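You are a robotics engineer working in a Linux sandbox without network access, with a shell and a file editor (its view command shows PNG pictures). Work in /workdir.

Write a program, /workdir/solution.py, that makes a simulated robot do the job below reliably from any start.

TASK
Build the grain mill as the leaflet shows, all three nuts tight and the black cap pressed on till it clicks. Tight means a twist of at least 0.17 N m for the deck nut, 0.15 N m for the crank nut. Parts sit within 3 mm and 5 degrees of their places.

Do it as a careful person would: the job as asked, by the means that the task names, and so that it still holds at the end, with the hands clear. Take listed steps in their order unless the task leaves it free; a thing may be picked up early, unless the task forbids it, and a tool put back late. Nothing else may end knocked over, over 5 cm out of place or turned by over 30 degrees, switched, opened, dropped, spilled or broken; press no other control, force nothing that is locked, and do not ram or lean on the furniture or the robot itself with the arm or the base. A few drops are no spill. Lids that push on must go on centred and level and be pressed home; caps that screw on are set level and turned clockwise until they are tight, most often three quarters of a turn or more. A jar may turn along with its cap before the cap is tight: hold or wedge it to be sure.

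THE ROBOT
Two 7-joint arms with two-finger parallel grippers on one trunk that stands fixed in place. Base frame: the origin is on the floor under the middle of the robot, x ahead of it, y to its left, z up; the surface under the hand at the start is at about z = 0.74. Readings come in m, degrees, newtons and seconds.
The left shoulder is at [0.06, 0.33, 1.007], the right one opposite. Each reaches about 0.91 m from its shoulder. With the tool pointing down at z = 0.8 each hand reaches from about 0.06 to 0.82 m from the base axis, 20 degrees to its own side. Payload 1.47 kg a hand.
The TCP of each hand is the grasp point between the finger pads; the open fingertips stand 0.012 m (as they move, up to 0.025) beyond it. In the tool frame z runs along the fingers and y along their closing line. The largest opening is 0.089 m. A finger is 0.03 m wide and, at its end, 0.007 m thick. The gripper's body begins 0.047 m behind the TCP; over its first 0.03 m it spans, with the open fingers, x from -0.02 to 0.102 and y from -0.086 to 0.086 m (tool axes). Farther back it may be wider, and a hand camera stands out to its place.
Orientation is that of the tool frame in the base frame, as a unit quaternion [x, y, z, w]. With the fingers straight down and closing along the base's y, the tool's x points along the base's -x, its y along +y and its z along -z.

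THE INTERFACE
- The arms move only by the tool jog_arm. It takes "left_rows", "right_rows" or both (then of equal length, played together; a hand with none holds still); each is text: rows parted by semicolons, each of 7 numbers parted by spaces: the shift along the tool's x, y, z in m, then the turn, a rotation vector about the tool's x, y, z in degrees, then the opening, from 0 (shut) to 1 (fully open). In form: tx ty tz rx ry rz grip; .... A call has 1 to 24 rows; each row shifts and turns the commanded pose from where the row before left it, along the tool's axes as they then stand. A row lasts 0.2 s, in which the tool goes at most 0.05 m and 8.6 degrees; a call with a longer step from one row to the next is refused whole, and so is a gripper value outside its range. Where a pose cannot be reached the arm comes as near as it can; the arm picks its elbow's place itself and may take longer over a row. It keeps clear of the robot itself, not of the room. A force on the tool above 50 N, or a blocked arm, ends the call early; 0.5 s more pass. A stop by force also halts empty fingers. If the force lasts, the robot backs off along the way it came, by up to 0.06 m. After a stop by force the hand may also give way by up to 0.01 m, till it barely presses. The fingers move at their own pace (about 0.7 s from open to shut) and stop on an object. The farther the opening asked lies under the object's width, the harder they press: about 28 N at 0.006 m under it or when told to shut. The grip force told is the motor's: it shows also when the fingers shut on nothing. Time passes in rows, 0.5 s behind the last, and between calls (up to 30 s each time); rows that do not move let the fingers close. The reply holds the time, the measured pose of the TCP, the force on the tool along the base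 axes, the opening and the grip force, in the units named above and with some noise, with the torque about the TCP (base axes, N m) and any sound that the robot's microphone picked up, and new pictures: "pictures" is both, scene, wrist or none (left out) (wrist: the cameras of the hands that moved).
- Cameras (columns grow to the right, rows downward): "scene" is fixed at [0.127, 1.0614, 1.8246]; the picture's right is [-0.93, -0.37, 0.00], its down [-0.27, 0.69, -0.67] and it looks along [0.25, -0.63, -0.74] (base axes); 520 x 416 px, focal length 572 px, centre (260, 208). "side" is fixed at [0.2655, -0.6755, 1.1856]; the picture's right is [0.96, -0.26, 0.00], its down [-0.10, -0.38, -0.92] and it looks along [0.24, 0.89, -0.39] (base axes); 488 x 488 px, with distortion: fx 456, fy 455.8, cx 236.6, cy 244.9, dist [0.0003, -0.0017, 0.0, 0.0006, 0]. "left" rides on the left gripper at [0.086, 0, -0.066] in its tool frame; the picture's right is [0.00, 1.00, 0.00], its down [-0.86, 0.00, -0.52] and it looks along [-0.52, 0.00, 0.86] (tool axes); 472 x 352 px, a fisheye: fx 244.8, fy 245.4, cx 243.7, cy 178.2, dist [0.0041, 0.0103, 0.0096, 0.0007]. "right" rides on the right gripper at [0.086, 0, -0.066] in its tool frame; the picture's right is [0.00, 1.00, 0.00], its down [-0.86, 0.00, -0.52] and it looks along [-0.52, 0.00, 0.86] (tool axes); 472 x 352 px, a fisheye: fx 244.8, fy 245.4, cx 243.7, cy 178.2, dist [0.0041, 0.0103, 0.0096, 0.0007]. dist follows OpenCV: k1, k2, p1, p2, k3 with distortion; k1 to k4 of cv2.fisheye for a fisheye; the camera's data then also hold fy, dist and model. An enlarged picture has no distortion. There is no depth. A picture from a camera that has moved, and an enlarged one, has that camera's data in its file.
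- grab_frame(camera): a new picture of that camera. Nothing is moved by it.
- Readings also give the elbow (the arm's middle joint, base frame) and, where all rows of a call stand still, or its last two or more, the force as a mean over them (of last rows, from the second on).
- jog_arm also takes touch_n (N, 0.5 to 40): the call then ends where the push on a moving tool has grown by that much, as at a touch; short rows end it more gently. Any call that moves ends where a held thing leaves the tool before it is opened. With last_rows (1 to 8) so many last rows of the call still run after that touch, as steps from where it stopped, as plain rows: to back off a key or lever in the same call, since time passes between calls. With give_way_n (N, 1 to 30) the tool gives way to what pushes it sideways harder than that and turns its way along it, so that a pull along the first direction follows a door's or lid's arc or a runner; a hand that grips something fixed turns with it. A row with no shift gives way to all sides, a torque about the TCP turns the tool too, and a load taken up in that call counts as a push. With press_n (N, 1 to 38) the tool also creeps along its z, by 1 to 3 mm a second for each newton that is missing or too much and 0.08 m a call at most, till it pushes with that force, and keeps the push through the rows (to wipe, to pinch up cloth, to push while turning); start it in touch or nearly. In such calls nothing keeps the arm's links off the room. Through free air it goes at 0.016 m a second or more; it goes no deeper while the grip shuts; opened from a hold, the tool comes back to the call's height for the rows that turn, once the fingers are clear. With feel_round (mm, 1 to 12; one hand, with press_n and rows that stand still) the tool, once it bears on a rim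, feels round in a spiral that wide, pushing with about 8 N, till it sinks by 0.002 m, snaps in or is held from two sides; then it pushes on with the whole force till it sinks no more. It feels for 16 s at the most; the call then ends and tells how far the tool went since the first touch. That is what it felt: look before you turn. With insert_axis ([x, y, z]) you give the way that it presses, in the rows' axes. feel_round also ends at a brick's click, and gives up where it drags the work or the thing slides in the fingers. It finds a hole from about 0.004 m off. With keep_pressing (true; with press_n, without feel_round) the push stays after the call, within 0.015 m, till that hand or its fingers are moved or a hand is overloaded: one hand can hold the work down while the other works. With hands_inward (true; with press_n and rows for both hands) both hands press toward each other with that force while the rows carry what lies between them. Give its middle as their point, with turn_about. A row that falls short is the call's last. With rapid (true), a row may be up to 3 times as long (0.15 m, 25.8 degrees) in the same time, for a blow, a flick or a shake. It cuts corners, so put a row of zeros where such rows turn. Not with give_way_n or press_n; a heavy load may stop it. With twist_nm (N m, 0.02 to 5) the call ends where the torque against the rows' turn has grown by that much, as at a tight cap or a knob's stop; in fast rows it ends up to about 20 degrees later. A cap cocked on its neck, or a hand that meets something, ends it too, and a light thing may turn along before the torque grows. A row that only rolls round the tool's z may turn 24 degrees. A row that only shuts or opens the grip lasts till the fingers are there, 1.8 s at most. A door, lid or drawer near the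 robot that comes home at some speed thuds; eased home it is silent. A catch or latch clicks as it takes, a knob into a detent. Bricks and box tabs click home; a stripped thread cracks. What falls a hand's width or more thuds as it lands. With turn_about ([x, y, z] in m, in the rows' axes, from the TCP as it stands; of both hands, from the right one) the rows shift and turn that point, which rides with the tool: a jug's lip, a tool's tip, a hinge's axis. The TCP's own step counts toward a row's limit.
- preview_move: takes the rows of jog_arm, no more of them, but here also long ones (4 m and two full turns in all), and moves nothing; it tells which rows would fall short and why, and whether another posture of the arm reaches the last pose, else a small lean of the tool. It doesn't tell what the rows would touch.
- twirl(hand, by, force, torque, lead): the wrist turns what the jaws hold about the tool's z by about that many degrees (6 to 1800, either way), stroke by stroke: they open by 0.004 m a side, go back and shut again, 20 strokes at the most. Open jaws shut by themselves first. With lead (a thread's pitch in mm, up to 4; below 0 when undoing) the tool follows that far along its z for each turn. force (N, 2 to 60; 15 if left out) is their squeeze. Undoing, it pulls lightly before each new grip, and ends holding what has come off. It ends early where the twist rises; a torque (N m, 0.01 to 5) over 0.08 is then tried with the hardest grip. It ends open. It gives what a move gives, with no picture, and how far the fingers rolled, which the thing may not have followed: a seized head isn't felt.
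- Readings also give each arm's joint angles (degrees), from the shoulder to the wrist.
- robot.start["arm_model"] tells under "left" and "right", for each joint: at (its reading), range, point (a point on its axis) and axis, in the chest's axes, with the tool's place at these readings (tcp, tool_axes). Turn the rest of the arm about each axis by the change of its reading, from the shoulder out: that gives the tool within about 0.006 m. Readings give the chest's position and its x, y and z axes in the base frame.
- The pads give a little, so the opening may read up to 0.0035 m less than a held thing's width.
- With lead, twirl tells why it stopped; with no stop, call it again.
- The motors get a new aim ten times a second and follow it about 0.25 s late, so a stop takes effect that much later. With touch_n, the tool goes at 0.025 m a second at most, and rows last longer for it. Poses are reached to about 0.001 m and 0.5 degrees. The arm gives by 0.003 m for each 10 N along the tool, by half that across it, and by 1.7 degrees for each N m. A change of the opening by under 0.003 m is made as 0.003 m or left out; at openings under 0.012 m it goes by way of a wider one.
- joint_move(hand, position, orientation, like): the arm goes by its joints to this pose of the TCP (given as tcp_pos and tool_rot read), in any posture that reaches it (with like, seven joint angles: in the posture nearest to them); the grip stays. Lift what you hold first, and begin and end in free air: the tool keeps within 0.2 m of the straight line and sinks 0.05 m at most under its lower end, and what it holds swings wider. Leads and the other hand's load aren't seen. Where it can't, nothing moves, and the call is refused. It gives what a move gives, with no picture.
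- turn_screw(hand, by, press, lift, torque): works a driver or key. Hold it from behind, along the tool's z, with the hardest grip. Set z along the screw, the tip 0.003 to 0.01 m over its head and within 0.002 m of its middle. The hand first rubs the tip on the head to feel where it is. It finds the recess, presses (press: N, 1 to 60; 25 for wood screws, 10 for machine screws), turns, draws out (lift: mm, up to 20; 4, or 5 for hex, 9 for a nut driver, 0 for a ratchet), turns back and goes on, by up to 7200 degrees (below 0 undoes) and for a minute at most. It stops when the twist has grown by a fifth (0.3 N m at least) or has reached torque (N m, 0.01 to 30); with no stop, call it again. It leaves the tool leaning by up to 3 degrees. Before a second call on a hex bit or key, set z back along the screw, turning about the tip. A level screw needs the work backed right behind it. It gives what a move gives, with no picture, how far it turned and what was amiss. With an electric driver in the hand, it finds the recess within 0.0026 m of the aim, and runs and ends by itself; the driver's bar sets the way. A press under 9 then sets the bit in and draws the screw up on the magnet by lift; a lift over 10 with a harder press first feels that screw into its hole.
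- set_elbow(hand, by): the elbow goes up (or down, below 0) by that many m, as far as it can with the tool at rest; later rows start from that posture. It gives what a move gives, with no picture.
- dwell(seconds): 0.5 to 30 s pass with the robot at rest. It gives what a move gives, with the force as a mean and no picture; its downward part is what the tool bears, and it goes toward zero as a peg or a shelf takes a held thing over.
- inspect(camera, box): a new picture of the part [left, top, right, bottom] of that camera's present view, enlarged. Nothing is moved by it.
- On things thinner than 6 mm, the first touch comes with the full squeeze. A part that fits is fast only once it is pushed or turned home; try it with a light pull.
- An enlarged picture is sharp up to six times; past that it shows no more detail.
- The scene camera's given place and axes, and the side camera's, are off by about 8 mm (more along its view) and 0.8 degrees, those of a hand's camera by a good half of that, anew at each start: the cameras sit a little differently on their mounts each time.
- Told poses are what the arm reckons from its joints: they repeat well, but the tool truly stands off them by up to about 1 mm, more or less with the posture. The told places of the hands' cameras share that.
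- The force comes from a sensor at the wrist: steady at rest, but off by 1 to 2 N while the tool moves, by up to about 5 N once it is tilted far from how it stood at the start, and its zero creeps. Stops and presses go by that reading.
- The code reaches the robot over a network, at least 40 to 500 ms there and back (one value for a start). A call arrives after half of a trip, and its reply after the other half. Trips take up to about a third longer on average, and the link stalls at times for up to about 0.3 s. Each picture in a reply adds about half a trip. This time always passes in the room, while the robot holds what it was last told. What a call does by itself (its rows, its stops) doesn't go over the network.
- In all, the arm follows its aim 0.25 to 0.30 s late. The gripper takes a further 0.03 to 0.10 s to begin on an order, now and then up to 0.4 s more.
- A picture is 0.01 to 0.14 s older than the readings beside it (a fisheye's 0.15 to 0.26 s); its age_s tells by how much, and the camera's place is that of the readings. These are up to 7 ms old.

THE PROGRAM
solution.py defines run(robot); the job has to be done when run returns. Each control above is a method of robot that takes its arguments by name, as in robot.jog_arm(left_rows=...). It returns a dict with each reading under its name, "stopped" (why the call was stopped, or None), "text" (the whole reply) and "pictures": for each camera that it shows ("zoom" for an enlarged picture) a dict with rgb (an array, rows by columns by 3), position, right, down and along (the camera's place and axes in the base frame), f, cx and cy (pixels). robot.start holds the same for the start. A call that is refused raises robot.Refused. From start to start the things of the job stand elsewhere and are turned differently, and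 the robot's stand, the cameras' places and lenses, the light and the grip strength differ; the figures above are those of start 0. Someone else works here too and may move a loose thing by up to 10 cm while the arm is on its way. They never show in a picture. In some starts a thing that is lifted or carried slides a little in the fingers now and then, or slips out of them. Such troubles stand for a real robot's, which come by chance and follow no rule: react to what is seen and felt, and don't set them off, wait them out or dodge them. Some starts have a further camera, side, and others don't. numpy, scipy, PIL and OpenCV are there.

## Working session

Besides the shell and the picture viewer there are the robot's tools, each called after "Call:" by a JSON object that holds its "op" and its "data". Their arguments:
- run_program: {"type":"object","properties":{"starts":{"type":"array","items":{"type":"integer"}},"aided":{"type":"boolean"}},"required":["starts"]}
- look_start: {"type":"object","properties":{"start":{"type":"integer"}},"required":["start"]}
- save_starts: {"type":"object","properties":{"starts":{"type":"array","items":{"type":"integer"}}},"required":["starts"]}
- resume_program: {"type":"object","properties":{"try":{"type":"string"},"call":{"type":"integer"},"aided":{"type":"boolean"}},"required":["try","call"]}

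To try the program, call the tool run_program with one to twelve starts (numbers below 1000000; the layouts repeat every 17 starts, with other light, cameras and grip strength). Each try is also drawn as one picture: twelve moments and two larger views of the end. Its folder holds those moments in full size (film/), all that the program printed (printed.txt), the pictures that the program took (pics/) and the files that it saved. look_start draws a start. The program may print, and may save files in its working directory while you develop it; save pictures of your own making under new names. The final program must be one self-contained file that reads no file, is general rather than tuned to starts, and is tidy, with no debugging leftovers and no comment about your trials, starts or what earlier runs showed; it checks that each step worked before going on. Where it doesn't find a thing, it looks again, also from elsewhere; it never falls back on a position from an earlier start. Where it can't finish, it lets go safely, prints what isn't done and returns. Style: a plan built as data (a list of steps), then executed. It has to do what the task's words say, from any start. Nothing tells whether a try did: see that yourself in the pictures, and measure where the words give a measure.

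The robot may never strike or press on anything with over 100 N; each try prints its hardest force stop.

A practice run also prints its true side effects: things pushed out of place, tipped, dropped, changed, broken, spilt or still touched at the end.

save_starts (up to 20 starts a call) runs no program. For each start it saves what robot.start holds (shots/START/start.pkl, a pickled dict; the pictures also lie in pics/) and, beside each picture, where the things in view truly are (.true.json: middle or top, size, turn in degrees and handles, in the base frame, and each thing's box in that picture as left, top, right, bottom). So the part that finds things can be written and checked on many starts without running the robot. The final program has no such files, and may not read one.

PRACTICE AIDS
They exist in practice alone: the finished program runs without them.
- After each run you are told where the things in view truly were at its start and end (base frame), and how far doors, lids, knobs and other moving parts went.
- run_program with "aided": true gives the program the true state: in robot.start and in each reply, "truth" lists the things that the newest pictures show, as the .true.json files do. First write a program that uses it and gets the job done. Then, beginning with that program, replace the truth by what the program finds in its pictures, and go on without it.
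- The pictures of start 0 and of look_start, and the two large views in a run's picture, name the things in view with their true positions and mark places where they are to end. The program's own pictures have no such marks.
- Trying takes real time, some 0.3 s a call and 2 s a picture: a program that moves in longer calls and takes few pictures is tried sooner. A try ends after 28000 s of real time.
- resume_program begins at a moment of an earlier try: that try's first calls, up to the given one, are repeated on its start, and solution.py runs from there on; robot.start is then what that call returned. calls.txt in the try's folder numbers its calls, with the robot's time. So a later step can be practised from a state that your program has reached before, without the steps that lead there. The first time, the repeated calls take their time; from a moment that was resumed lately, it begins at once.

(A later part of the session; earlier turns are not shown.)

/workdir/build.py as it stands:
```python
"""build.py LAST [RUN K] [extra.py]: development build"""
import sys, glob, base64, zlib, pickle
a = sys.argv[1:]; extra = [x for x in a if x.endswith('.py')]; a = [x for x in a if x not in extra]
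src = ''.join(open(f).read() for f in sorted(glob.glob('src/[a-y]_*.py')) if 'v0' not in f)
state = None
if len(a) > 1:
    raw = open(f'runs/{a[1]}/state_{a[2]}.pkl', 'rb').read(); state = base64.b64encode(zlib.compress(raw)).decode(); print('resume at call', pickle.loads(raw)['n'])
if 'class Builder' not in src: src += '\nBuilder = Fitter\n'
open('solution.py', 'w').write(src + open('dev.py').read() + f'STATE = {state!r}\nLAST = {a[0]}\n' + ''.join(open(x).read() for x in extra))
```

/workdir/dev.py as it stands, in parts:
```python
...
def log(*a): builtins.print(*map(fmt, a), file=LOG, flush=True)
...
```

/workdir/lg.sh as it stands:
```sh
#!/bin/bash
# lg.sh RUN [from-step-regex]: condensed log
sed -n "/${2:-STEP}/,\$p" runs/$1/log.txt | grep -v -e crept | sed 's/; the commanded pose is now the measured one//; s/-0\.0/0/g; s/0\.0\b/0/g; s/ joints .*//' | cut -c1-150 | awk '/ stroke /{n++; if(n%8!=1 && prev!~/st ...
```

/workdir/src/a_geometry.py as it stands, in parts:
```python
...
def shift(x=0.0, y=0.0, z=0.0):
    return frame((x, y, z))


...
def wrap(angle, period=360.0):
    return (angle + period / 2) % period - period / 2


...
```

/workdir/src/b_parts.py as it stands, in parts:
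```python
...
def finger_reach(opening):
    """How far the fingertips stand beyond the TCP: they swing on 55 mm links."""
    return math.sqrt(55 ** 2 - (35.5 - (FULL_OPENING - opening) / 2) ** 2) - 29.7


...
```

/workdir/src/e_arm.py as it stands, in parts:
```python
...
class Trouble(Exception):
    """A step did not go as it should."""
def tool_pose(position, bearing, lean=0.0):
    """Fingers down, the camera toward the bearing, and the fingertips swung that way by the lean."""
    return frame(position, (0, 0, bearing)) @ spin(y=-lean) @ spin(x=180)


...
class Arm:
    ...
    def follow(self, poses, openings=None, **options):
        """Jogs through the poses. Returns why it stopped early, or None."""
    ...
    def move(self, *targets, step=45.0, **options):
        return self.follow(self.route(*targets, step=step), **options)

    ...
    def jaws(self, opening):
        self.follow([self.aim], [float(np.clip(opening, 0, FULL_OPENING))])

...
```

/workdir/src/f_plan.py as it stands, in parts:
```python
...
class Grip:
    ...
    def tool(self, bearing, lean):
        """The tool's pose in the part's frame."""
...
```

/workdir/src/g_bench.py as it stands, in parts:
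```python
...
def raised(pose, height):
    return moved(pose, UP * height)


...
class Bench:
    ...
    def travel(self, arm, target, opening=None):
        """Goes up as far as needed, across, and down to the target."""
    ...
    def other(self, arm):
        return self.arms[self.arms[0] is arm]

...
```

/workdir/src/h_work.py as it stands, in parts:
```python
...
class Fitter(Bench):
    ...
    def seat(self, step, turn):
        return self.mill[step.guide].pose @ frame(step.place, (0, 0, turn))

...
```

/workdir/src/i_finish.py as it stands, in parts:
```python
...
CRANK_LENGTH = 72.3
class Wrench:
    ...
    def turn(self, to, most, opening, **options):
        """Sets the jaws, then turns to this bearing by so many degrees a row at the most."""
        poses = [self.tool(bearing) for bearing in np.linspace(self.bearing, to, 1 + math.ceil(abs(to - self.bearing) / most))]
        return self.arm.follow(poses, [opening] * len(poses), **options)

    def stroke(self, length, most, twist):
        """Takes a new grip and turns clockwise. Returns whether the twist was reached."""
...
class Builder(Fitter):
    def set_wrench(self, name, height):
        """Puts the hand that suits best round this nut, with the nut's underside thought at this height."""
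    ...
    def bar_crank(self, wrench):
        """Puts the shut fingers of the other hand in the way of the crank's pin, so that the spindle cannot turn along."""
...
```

Call:
{"op": "resume_program", "data": {"try": "031_start0", "call": 847}}

```text
start 0: the program ran to its end; ended at 1284 s after 22 calls; force stops 0; side effects: none; picture: runs/033_start0/film.png
truly, at the start (base frame, m): mill base middle [0.616, 0.151, 0.798], turned -87.0 degrees; notched side panel middle [0.671, 0.506, 0.783], turned -103.0 degrees; plain back panel middle [0.706, 0.497, 0.783], turned -103.0 degrees; notched side panel middle [0.741, 0.489, 0.783], turned -103.0 degrees; meal drawer middle [0.607, 0.352, 0.776], turned -90.0 degrees; spindle bridge middle [0.431, 0.245, 0.75], turned 53.0 degrees; square spindle middle [0.666, 0.027, 0.806], turned -73.0 degrees; gap ring middle [0.563, -0.106, 0.743], turned 7.0 degrees; cone burr middle [0.431, -0.184, 0.75], turned 45.0 degrees; bearing sleeve middle [0.658, -0.203, 0.765], turned -119.0 degrees; mill deck middle [0.482, 0.528, 0.754], turned 148.0 degrees; ring burr middle [0.575, 0.008, 0.753], turned 25.0 degrees; copper hopper middle [0.702, -0.088, 0.762], turned -90.0 degrees; mill crank middle [0.558, -0.166, 0.766], turned 24.0 degrees; crank grip middle [0.462, -0.007, 0.755], turned -6.0 degrees; deck nut middle [0.506, 0.171, 0.746], turned -40.0 degrees
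truly, at the end (base frame, m): mill base middle [0.616, 0.151, 0.798], turned -87.0 degrees; notched side panel middle [0.615, 0.199, 0.795], turned -177.0 degrees; notched side panel middle [0.619, 0.103, 0.795], turned -177.0 degrees; meal drawer middle [0.602, 0.149, 0.794], turned -87.0 degrees; spindle bridge middle [0.617, 0.152, 0.803], turned -87.0 degrees; square spindle middle [0.616, 0.15, 0.857], turned -95.0 degrees; cone burr middle [0.617, 0.151, 0.834], turned 84.0 degrees; bearing sleeve middle [0.616, 0.15, 0.87], turned -25.0 degrees; mill deck middle [0.616, 0.151, 0.839], turned -87.0 degrees; ring burr middle [0.616, 0.151, 0.84], turned 45.0 degrees; copper hopper middle [0.616, 0.15, 0.869], turned -88.0 degrees; mill crank middle [0.617, 0.114, 0.92], turned -88.0 degrees; crank grip middle [0.617, 0.077, 0.92], turned 10.0 degrees; deck nut middle [0.667, 0.105, 0.851], turned -43.0 degrees; deck nut middle [0.566, 0.196, 0.851], turned -21.0 degrees; crank nut middle [0.616, 0.149, 0.912], turned -116.0 degrees
```

```bash
cd /workdir && ./lg.sh 033_start0 'END' | grep -v settle | paste - - 
```

```text
END #847	  #850 look l deck sup 0.47 len 423 d [0.8 0.2 0.9 0 0 -0.1]
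  #851 look l crank nut sup 0.61 len 257 d [-0.5 -1.7 -0.2 0.4 -0.4 0]	crank -95.35
  #860 jaws 0 -> 24.8 F [-0.3 -1.2 0.3]	1.1 0.00 [-3.3 -1.7 1.2]
2.6 0.00 [-3.2 -1.8 1.5]	4.1 -1.00 [-3.1 -1.7 1.5]
5.9 -1.00 [-3.1 -1.7 1.4]	7.2 0.00 [-3.2 -1.9 1.4]
8.7 -2.00 [-3.0 -1.8 1.7]	9.9 -13.00 [-1.7 -1.4 1.5]
  #868 jaws 35.4 -> 34.7 F [-0.1 -1.0 0.1]	
```

```bash
cd /workdir && cat > x2.py <<'EOF'
def yaws(robot):
    T = {t['name']: t for t in robot.grab_frame(camera='right')['truth']}
    return ' '.join('%s %s/%s' % (n[-5:], T[n]['yaw'], T[n]['centre'][2]) for n in ('square spindle', 'mill crank', 'cone burr', 'crank nut') if n in T)
def screw_down(self, step):
    w = self.set_wrench(step.name, self.seat(step, 0)[2, 3]); a = w.arm; robot = a.robot
    self.bar_crank(w); log('start', yaws(robot))
    for i in range(12):
        w.turn(w.first, w.fast, w.wide); a.jaws(0); log('shut', yaws(robot))
        down = raised(a.aim, -3); a.follow([down] * 3); f = a.force[2]
        w.centre = w.centre - (0, 0, 3)
        r = w.turn(w.last, w.fast, 0, twist_nm=0.1); log(i, 'push %.1f %.1f' % (f, a.force[2]), yaws(robot))
        a.jaws(w.wide); w.centre = w.centre + (0, 0, 3)
        if r: break
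    log(w.stroke(69, 3, 0.2), yaws(robot)); a.jaws(w.wide); raise Trouble('done')
Builder.screw_down = screw_down
EOF
python build.py 16 030_start0 15 x2.py
```

```text
resume at call 718
```

Call:
{"op": "resume_program", "data": {"try": "030_start0", "call": 718, "aided": true}}

```text
start 0: the program ran to its end; ended at 1179 s after 101 calls; force stops 0; side effects: none; picture: runs/034_start0/film.png
truly, at the start (base frame, m): mill base middle [0.616, 0.151, 0.798], turned -87.0 degrees; notched side panel middle [0.671, 0.506, 0.783], turned -103.0 degrees; plain back panel middle [0.706, 0.497, 0.783], turned -103.0 degrees; notched side panel middle [0.741, 0.489, 0.783], turned -103.0 degrees; meal drawer middle [0.607, 0.352, 0.776], turned -90.0 degrees; spindle bridge middle [0.431, 0.245, 0.75], turned 53.0 degrees; square spindle middle [0.666, 0.027, 0.806], turned -73.0 degrees; gap ring middle [0.563, -0.106, 0.743], turned 7.0 degrees; cone burr middle [0.431, -0.184, 0.75], turned 45.0 degrees; bearing sleeve middle [0.658, -0.203, 0.765], turned -119.0 degrees; mill deck middle [0.482, 0.528, 0.754], turned 148.0 degrees; ring burr middle [0.575, 0.008, 0.753], turned 25.0 degrees; copper hopper middle [0.702, -0.088, 0.762], turned -90.0 degrees; mill crank middle [0.558, -0.166, 0.766], turned 24.0 degrees; crank grip middle [0.462, -0.007, 0.755], turned -6.0 degrees; deck nut middle [0.506, 0.171, 0.746], turned -40.0 degrees
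truly, at the end (base frame, m): mill base middle [0.616, 0.151, 0.798], turned -87.0 degrees; notched side panel middle [0.615, 0.199, 0.795], turned -177.0 degrees; notched side panel middle [0.619, 0.103, 0.795], turned -177.0 degrees; meal drawer middle [0.602, 0.149, 0.794], turned -87.0 degrees; spindle bridge middle [0.617, 0.152, 0.803], turned -87.0 degrees; square spindle middle [0.617, 0.151, 0.857], turned -102.0 degrees; cone burr middle [0.617, 0.151, 0.834], turned 79.0 degrees; bearing sleeve middle [0.617, 0.151, 0.87], turned -26.0 degrees; mill deck middle [0.616, 0.151, 0.839], turned -87.0 degrees; ring burr middle [0.616, 0.151, 0.84], turned 44.0 degrees; copper hopper middle [0.617, 0.151, 0.869], turned -90.0 degrees; mill crank middle [0.614, 0.114, 0.92], turned -95.0 degrees; crank grip middle [0.462, -0.007, 0.755], turned -6.0 degrees; deck nut middle [0.667, 0.105, 0.851], turned -43.0 degrees; deck nut middle [0.566, 0.196, 0.851], turned -21.0 degrees; crank nut middle [0.617, 0.149, 0.912], turned -123.0 degrees
FAILED Trouble('done')
```

```bash
cd /workdir && ./lg.sh 034_start0 '^start' | grep -v -e settle -e jaws | head -50
```

```text
start indle -86.0/0.857 crank -88.0/0.918  burr 92.0/0.834 k nut -63.0/0.918
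   #762 grab_frame taken
shut indle -86.0/0.857 crank -88.0/0.918  burr 92.0/0.834 k nut -63.0/0.918
  #764 stroke 14 b -158 F [-0.6 -0.4 4.0] T [16.0 1.0 0] w 24.80 j7 -117.00
   #765 grab_frame taken
0 push 4.1 4.0 indle -94.0/0.857 crank -92.0/0.918  burr 85.0/0.834 k nut 21.0/0.917
   #769 grab_frame taken
shut indle -94.0/0.857 crank -92.0/0.918  burr 84.0/0.834 k nut 20/0.918
   #772 grab_frame taken
1 push 3.8 4.0 indle -98.0/0.857 crank -95.0/0.918  burr 81.0/0.834 k nut 96.0/0.917
   #776 grab_frame taken
shut indle -97.0/0.857 crank -95.0/0.918  burr 81.0/0.834 k nut 97.0/0.917
   #779 grab_frame taken
2 push 4.8 3.3 indle -99.0/0.857 crank -96.0/0.918  burr 80/0.834 k nut 176.0/0.916
   #783 grab_frame taken
shut indle -98.0/0.857 crank -96.0/0.918  burr 81.0/0.834 k nut 177.0/0.916
   #786 grab_frame taken
3 push 4.7 4.5 indle -99.0/0.857 crank -96.0/0.918  burr 80/0.834 k nut -102.0/0.915
   #790 grab_frame taken
shut indle -99.0/0.857 crank -96.0/0.918  burr 81.0/0.834 k nut -102.0/0.915
   #793 grab_frame taken
4 push 4.8 4.1 indle -99.0/0.857 crank -96.0/0.918  burr 81.0/0.834 k nut -15.0/0.914
   #797 grab_frame taken
shut indle -98.0/0.857 crank -96.0/0.918  burr 82.0/0.834 k nut -14.0/0.914
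   #800 grab_frame taken
5 push 3.9 4.3 indle -99.0/0.857 crank -95.0/0.919  burr 81.0/0.834 k nut 60/0.914
   #804 grab_frame taken
shut indle -97.0/0.857 crank -94.0/0.918  burr 82.0/0.834 k nut 62.0/0.914
   #807 grab_frame taken
6 push 4.7 3.3 indle -100/0.857 crank -95.0/0.92  burr 80/0.834 k nut 141.0/0.913
   #811 grab_frame taken
shut indle -99.0/0.857 crank -94.0/0.919  burr 81.0/0.834 k nut 142.0/0.913
   #813 jog_arm stopped in row 14 (left hand): the torque grew by the amount asked
  #813 stroke 14 b -143 F [-0.1 -1.2 0.9] T [11.0 -5.0 -4.0] w 24.80 j7 -103.80
   #814 grab_frame taken
7 push 4.8 0.9 indle -95.0/0.857 crank -88.0/0.92  burr 86.0/0.834 k nut -107.0/0.912
   #817 jog_arm stopped in row 13 (left hand): the torque grew by the amount asked
  #817 stroke 25 b 92 F [0.1 -0.8 0.6] T [11.0 -7.0 -2.0] w 24.80 j7 116.00
   #818 grab_frame taken
True indle -102.0/0.857 crank -95.0/0.92  burr 79.0/0.834 k nut -123.0/0.912
Traceback (most recent call last):
  File "solution.py", line 1625, in run
    bench.fit_part(step)
    ~~~~~~~~~~~~~~^^^^^^
  File "solution.py", line 1446, in fit_part
    getattr(self, step.finish)(step)
    ~~~~~~~~~~~~~~~~~~~~~~~~~~^^^^^^
  File "solution.py", line 1645, in screw_down
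<run_path>.Trouble: done
```

```bash
cd /workdir && cat > x2.py <<'EOF'
def yaws(robot):
    T = {t['name']: t for t in robot.grab_frame(camera='right')['truth']}
    s, c, n = (T[k]['yaw'] for k in ('square spindle', 'mill crank', 'crank nut'))
    return 'crank %d twist %d nut %d' % (c, c - s, wrap(n - s))
def screw_down(self, step):
    w = self.set_wrench(step.name, self.seat(step, 0)[2, 3]); a = w.arm; robot = a.robot; h = self.other(a)
    self.bar_crank(w); log('start', yaws(robot))
    def push(n):
        a.jaws(0); w.centre = w.centre - (0, 0, n); a.follow([w.tool(w.bearing)] * 3)
    def release(n):
        a.jaws(w.wide); w.centre = w.centre + (0, 0, n)
    for i in range(7):
        w.turn(w.first, w.fast, w.wide); push(8); f = a.force[2]
        r = w.turn(w.last, w.fast, 0, twist_nm=0.1); log(i, 'push %.1f %.1f' % (f, a.force[2]), yaws(robot)); release(8)
    w.turn(w.first, w.fast, w.wide); push(8)
    while w.bearing > w.last + 10:
        w.turn(w.bearing - (25 if a.torque[2] < 0.02 and w.bearing > w.first - 170 else 5), 3, 0); log('b %.0f F %.1f T %.2f' % (w.first - w.bearing, a.force[2], a.torque[2]), yaws(robot))
        if a.torque[2] > 0.2: break
    release(8); log('released', yaws(robot)); raise Trouble('done')
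Builder.screw_down = screw_down
EOF
python build.py 16 030_start0 15 x2.py
```

```text
resume at call 718
```

Call:
{"op": "resume_program", "data": {"try": "030_start0", "call": 718, "aided": true}}

```text
start 0: the program ran to its end; ended at 1212 s after 137 calls; force stops 0; side effects: none; picture: runs/035_start0/film.png
truly, at the start (base frame, m): mill base middle [0.616, 0.151, 0.798], turned -87.0 degrees; notched side panel middle [0.671, 0.506, 0.783], turned -103.0 degrees; plain back panel middle [0.706, 0.497, 0.783], turned -103.0 degrees; notched side panel middle [0.741, 0.489, 0.783], turned -103.0 degrees; meal drawer middle [0.607, 0.352, 0.776], turned -90.0 degrees; spindle bridge middle [0.431, 0.245, 0.75], turned 53.0 degrees; square spindle middle [0.666, 0.027, 0.806], turned -73.0 degrees; gap ring middle [0.563, -0.106, 0.743], turned 7.0 degrees; cone burr middle [0.431, -0.184, 0.75], turned 45.0 degrees; bearing sleeve middle [0.658, -0.203, 0.765], turned -119.0 degrees; mill deck middle [0.482, 0.528, 0.754], turned 148.0 degrees; ring burr middle [0.575, 0.008, 0.753], turned 25.0 degrees; copper hopper middle [0.702, -0.088, 0.762], turned -90.0 degrees; mill crank middle [0.558, -0.166, 0.766], turned 24.0 degrees; crank grip middle [0.462, -0.007, 0.755], turned -6.0 degrees; deck nut middle [0.506, 0.171, 0.746], turned -40.0 degrees
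truly, at the end (base frame, m): mill base middle [0.616, 0.151, 0.798], turned -87.0 degrees; notched side panel middle [0.615, 0.199, 0.795], turned -177.0 degrees; notched side panel middle [0.619, 0.103, 0.795], turned -177.0 degrees; meal drawer middle [0.602, 0.149, 0.794], turned -87.0 degrees; spindle bridge middle [0.617, 0.152, 0.803], turned -87.0 degrees; square spindle middle [0.617, 0.151, 0.857], turned -102.0 degrees; cone burr middle [0.617, 0.151, 0.834], turned 80.0 degrees; bearing sleeve middle [0.617, 0.151, 0.87], turned -18.0 degrees; mill deck middle [0.616, 0.152, 0.839], turned -87.0 degrees; ring burr middle [0.616, 0.151, 0.84], turned 44.0 degrees; copper hopper middle [0.617, 0.151, 0.869], turned -90.0 degrees; mill crank middle [0.615, 0.115, 0.92], turned -95.0 degrees; crank grip middle [0.462, -0.007, 0.755], turned -6.0 degrees; deck nut middle [0.667, 0.105, 0.851], turned -43.0 degrees; deck nut middle [0.566, 0.196, 0.851], turned -21.0 degrees; crank nut middle [0.618, 0.149, 0.912], turned -141.0 degrees
FAILED Trouble('done')
```

```bash
cd /workdir && grep -e twist -e heard runs/035_start0/log.txt | paste - -
```

```text
start crank -87 twist -2 nut 24	0 push 10.2 9.2 crank -87 twist 2 nut 111
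1 push 11.0 10.1 crank -89 twist 3 nut -173	2 push 9.1 8.3 crank -94 twist 3 nut -96
3 push 9.6 8.8 crank -96 twist 3 nut -23	4 push 8.8 8.1 crank -97 twist 3 nut 51
5 push 10.1 8.3 crank -97 twist 3 nut 123	6 push 9.9 8.2 crank -96 twist 5 nut -164
b 25 F 9.0 T 0.00 crank -97 twist 5 nut 170	b 50 F 8.6 T 0.02 crank -96 twist 6 nut 140
b 55 F 8.3 T 0.01 crank -96 twist 6 nut 134	b 80 F 8.0 T 0.01 crank -96 twist 6 nut 109
b 105 F 8.0 T 0.01 crank -95 twist 7 nut 84	b 130 F 8.1 T -0.01 crank -96 twist 6 nut 59
b 155 F 6.6 T 0.02 crank -96 twist 6 nut 34	b 160 F 6.2 T 0.03 crank -96 twist 6 nut 29
b 165 F 6.6 T 0.04 crank -96 twist 6 nut 24	b 170 F 6.6 T 0.05 crank -96 twist 7 nut 20
b 175 F 6.7 T 0.05 crank -96 twist 7 nut 15	b 180 F 6.4 T 0.07 crank -96 twist 7 nut 10
b 185 F 6.5 T 0.08 crank -97 twist 6 nut 5	b 190 F 6.8 T 0.08 crank -97 twist 6 nut 0
b 195 F 6.2 T 0.10 crank -97 twist 6 nut -4	b 200 F 7.3 T 0.12 crank -97 twist 6 nut -9
b 205 F 6.8 T 0.14 crank -97 twist 7 nut -13	b 210 F 6.4 T 0.13 crank -97 twist 7 nut -18
b 215 F 6.7 T 0.14 crank -97 twist 7 nut -23	b 220 F 7.0 T 0.15 crank -97 twist 7 nut -28
b 225 F 6.9 T 0.15 crank -97 twist 7 nut -33	b 230 F 7.4 T 0.19 crank -98 twist 6 nut -38
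b 235 F 4.3 T 0.33 crank -99 twist 6 nut -39	released crank -95 twist 7 nut -39
```

```bash
cd /workdir && cat > x2.py <<'EOF'
def yaws(robot):
    T = {t['name']: t for t in robot.grab_frame(camera='right')['truth']}
    s, c, n = (T[k]['yaw'] for k in ('square spindle', 'mill crank', 'crank nut'))
    return 'crank %d twist %d nut %d' % (c, c - s, wrap(n - s))
def screw_down(self, step):
    w = self.set_wrench(step.name, self.seat(step, 0)[2, 3]); a = w.arm; robot = a.robot; h = self.other(a)
    tool = self.mill['crank'].pose @ tool_pose((CRANK_LENGTH, 0, 32), 180, 90) @ shift(z=12 - finger_reach(0))
    self.travel(h, tool @ shift(z=-110), 30); h.move(tool, step=15, touch_n=6); h.jaws(0); log('start', h.width, yaws(robot))
    for i in range(7):
        w.stroke(360, 23, 0.1); log(i, yaws(robot))
    w.turn(w.first, w.fast, w.wide); w.turn(w.first - 100, 8, 0)
    def say(tag): log(tag, 'b %.0f T %.2f' % (w.first - w.bearing, a.torque[2]), yaws(robot))
    for level in (0.02, 0.05, 0.09, 0.13, 0.17, 0.25):
        while a.torque[2] < level and w.bearing > w.last + 5: w.turn(w.bearing - 4, 2, 0)
        say('forward'); w.turn(w.bearing + 8, 2, 0); say('back'); w.turn(w.bearing - 8, 2, 0); say('again')
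    a.jaws(w.wide); raise Trouble('done')
Builder.screw_down = screw_down
EOF
python build.py 16 030_start0 15 x2.py
```

```text
resume at call 718
```

Call:
{"op": "resume_program", "data": {"try": "030_start0", "call": 718, "aided": true}}

```text
start 0: the program ran to its end; ended at 1201 s after 117 calls; force stops 0; side effects: mill crank is still touched; picture: runs/036_start0/film.png
truly, at the start (base frame, m): mill base middle [0.616, 0.151, 0.798], turned -87.0 degrees; notched side panel middle [0.671, 0.506, 0.783], turned -103.0 degrees; plain back panel middle [0.706, 0.497, 0.783], turned -103.0 degrees; notched side panel middle [0.741, 0.489, 0.783], turned -103.0 degrees; meal drawer middle [0.607, 0.352, 0.776], turned -90.0 degrees; spindle bridge middle [0.431, 0.245, 0.75], turned 53.0 degrees; square spindle middle [0.666, 0.027, 0.806], turned -73.0 degrees; gap ring middle [0.563, -0.106, 0.743], turned 7.0 degrees; cone burr middle [0.431, -0.184, 0.75], turned 45.0 degrees; bearing sleeve middle [0.658, -0.203, 0.765], turned -119.0 degrees; mill deck middle [0.482, 0.528, 0.754], turned 148.0 degrees; ring burr middle [0.575, 0.008, 0.753], turned 25.0 degrees; copper hopper middle [0.702, -0.088, 0.762], turned -90.0 degrees; mill crank middle [0.558, -0.166, 0.766], turned 24.0 degrees; crank grip middle [0.462, -0.007, 0.755], turned -6.0 degrees; deck nut middle [0.506, 0.171, 0.746], turned -40.0 degrees
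truly, at the end (base frame, m): mill base middle [0.616, 0.151, 0.798], turned -87.0 degrees; notched side panel middle [0.615, 0.199, 0.795], turned -177.0 degrees; notched side panel middle [0.619, 0.103, 0.795], turned -177.0 degrees; meal drawer middle [0.602, 0.149, 0.794], turned -87.0 degrees; spindle bridge middle [0.617, 0.152, 0.803], turned -87.0 degrees; square spindle middle [0.617, 0.15, 0.857], turned -91.0 degrees; cone burr middle [0.617, 0.151, 0.834], turned 91.0 degrees; bearing sleeve middle [0.617, 0.15, 0.87], turned -14.0 degrees; mill deck middle [0.616, 0.152, 0.839], turned -87.0 degrees; ring burr middle [0.616, 0.151, 0.84], turned 45.0 degrees; copper hopper middle [0.616, 0.15, 0.869], turned -87.0 degrees; mill crank middle [0.619, 0.113, 0.919], turned -87.0 degrees; crank grip middle [0.462, -0.007, 0.755], turned -6.0 degrees; deck nut middle [0.667, 0.105, 0.851], turned -43.0 degrees; deck nut middle [0.566, 0.196, 0.851], turned -21.0 degrees; crank nut middle [0.617, 0.148, 0.912], turned -12.0 degrees
FAILED Trouble('done')
```

```bash
cd /workdir && grep -e twist -e heard -e Trouble runs/036_start0/log.txt | paste - - -
```

```text
start 6.50 crank -87 twist -1 nut 27	0 crank -87 twist 3 nut 111	1 crank -87 twist 3 nut -169
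2 crank -86 twist 4 nut -88	3 crank -87 twist 4 nut 3	4 crank -87 twist 4 nut 80
5 crank -87 twist 3 nut 159	6 crank -86 twist 4 nut -105	forward b 100 T 0.20 crank -87 twist 4 nut 155
back b 92 T -0.05 crank -86 twist 4 nut 157	again b 100 T 0.07 crank -87 twist 3 nut 150	forward b 100 T 0.07 crank -87 twist 3 nut 150
back b 92 T -0.06 crank -86 twist 4 nut 157	again b 100 T 0.05 crank -87 twist 3 nut 149	forward b 132 T 0.18 crank -87 twist 4 nut 118
back b 124 T -0.06 crank -86 twist 4 nut 125	again b 132 T 0.17 crank -88 twist 3 nut 118	forward b 132 T 0.17 crank -88 twist 4 nut 119
back b 124 T -0.06 crank -86 twist 4 nut 124	again b 132 T 0.05 crank -87 twist 3 nut 117	forward b 168 T 0.17 crank -88 twist 4 nut 83
back b 160 T -0.07 crank -86 twist 4 nut 88	again b 168 T 0.17 crank -88 twist 4 nut 83	forward b 172 T 0.26 crank -89 twist 4 nut 82
back b 164 T -0.06 crank -87 twist 4 nut 86	again b 172 T 0.05 crank -87 twist 4 nut 78	    a.jaws(w.wide); raise Trouble('done')
<run_path>.Trouble: done		
```

```bash
cd /workdir && cat > x2.py <<'EOF'
def yaws(robot):
    T = {t['name']: t for t in robot.grab_frame(camera='right')['truth']}
    s, c, n = (T[k]['yaw'] for k in ('square spindle', 'mill crank', 'crank nut'))
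    return 'crank %d/%.0f twist %d nut %d' % (c, T['mill crank']['centre'][2] * 1000 - 900, c - s, wrap(n - s))
def screw_down(self, step):
    w = self.set_wrench(step.name, self.seat(step, 0)[2, 3]); a = w.arm; robot = a.robot; h = self.other(a)
    tool = self.mill['crank'].pose @ tool_pose((CRANK_LENGTH, 0, 32), 180, 90) @ shift(z=12 - finger_reach(0))
    self.travel(h, tool @ shift(z=-110), 30); h.move(tool, step=15, touch_n=6); h.jaws(12); log('start', h.width, yaws(robot))
    def say(tag): log(tag, 'b %.0f T %.2f' % (w.first - w.bearing, a.torque[2]), yaws(robot))
    for i in range(7): w.stroke(360, 23, 0.1)
    say('run')
    while not w.stroke(138, 6, 0.05): say('slow')
    say('snug')
    for back in (15, 30, 60, 120, 30):
        w.turn(w.middle, w.fast, w.wide); w.turn(w.middle + back, 6, 0); say('back %d' % back)
        w.turn(w.middle - 20, 6, 0, twist_nm=0.08); say('forward')
    w.stroke(69, 3, 0.22); say('tight'); w.stroke(69, 3, 0.28); say('tight')
    a.jaws(w.wide); raise Trouble('done')
Builder.screw_down = screw_down
EOF
python build.py 16 030_start0 15 x2.py
```

```text
resume at call 718
```

Call:
{"op": "resume_program", "data": {"try": "030_start0", "call": 718, "aided": true}}

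```text
start 0: the program ran to its end; ended at 1223 s after 98 calls; force stops 0; side effects: none; picture: runs/037_start0/film.png
truly, at the start (base frame, m): mill base middle [0.616, 0.151, 0.798], turned -87.0 degrees; notched side panel middle [0.671, 0.506, 0.783], turned -103.0 degrees; plain back panel middle [0.706, 0.497, 0.783], turned -103.0 degrees; notched side panel middle [0.741, 0.489, 0.783], turned -103.0 degrees; meal drawer middle [0.607, 0.352, 0.776], turned -90.0 degrees; spindle bridge middle [0.431, 0.245, 0.75], turned 53.0 degrees; square spindle middle [0.666, 0.027, 0.806], turned -73.0 degrees; gap ring middle [0.563, -0.106, 0.743], turned 7.0 degrees; cone burr middle [0.431, -0.184, 0.75], turned 45.0 degrees; bearing sleeve middle [0.658, -0.203, 0.765], turned -119.0 degrees; mill deck middle [0.482, 0.528, 0.754], turned 148.0 degrees; ring burr middle [0.575, 0.008, 0.753], turned 25.0 degrees; copper hopper middle [0.702, -0.088, 0.762], turned -90.0 degrees; mill crank middle [0.558, -0.166, 0.766], turned 24.0 degrees; crank grip middle [0.462, -0.007, 0.755], turned -6.0 degrees; deck nut middle [0.506, 0.171, 0.746], turned -40.0 degrees
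truly, at the end (base frame, m): mill base middle [0.616, 0.151, 0.798], turned -87.0 degrees; notched side panel middle [0.615, 0.199, 0.795], turned -177.0 degrees; notched side panel middle [0.619, 0.103, 0.795], turned -177.0 degrees; meal drawer middle [0.602, 0.149, 0.794], turned -87.0 degrees; spindle bridge middle [0.617, 0.152, 0.803], turned -87.0 degrees; square spindle middle [0.617, 0.151, 0.857], turned -93.0 degrees; cone burr middle [0.617, 0.151, 0.834], turned 88.0 degrees; bearing sleeve middle [0.617, 0.151, 0.87], turned -18.0 degrees; mill deck middle [0.616, 0.152, 0.839], turned -87.0 degrees; ring burr middle [0.616, 0.151, 0.84], turned 45.0 degrees; copper hopper middle [0.617, 0.151, 0.869], turned -90.0 degrees; mill crank middle [0.616, 0.115, 0.92], turned -92.0 degrees; crank grip middle [0.462, -0.007, 0.755], turned -6.0 degrees; deck nut middle [0.667, 0.105, 0.851], turned -43.0 degrees; deck nut middle [0.566, 0.196, 0.851], turned -21.0 degrees; crank nut middle [0.617, 0.15, 0.912], turned -138.0 degrees
FAILED Trouble('done')
```

```bash
cd /workdir && grep -e twist -e heard -e Trouble -e 'torque grew' runs/037_start0/log.txt | cut -c1-60 | paste - - -
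```

```text
start 12.20 crank -87/18 twist -1 nut 24	run b 280 T 0.00 crank -90/20 twist 6 nut -115	slow b 138 T 0.01 crank -89/20 twist 6 nut 113
   #783 jog_arm stopped in row 6 (left hand): the torque gre	snug b 24 T -0.01 crank -88/20 twist 6 nut 86	back 15 b 125 T -0.02 crank -85/20 twist 3 nut 95
forward b 160 T 0.01 crank -89/20 twist 7 nut 68	back 30 b 110 T -0.01 crank -86/20 twist 2 nut 90	forward b 160 T 0.01 crank -90/20 twist 6 nut 49
back 60 b 80 T -0.01 crank -85/20 twist -1 nut 92	forward b 160 T 0.04 crank -90/20 twist 5 nut 23	back 120 b 20 T -0.01 crank -85/20 twist -4 nut 129
   #803 jog_arm stopped in row 23 (left hand): the torque gr	forward b 142 T -0.01 crank -88/20 twist 1 nut 15	back 30 b 110 T -0.02 crank -85/20 twist 0 nut 42
   #808 jog_arm stopped in row 8 (left hand): the torque gre	forward b 142 T 0.00 crank -87/20 twist 1 nut 13	   #811 jog_arm stopped in row 24 (left hand): the torque gr
tight b 64 T 0.02 crank -90/20 twist 1 nut -29	   #814 jog_arm stopped in row 18 (left hand): the torque gr	tight b 47 T 0.03 crank -93/20 twist 1 nut -44
    a.jaws(w.wide); raise Trouble('done')	<run_path>.Trouble: done	
```

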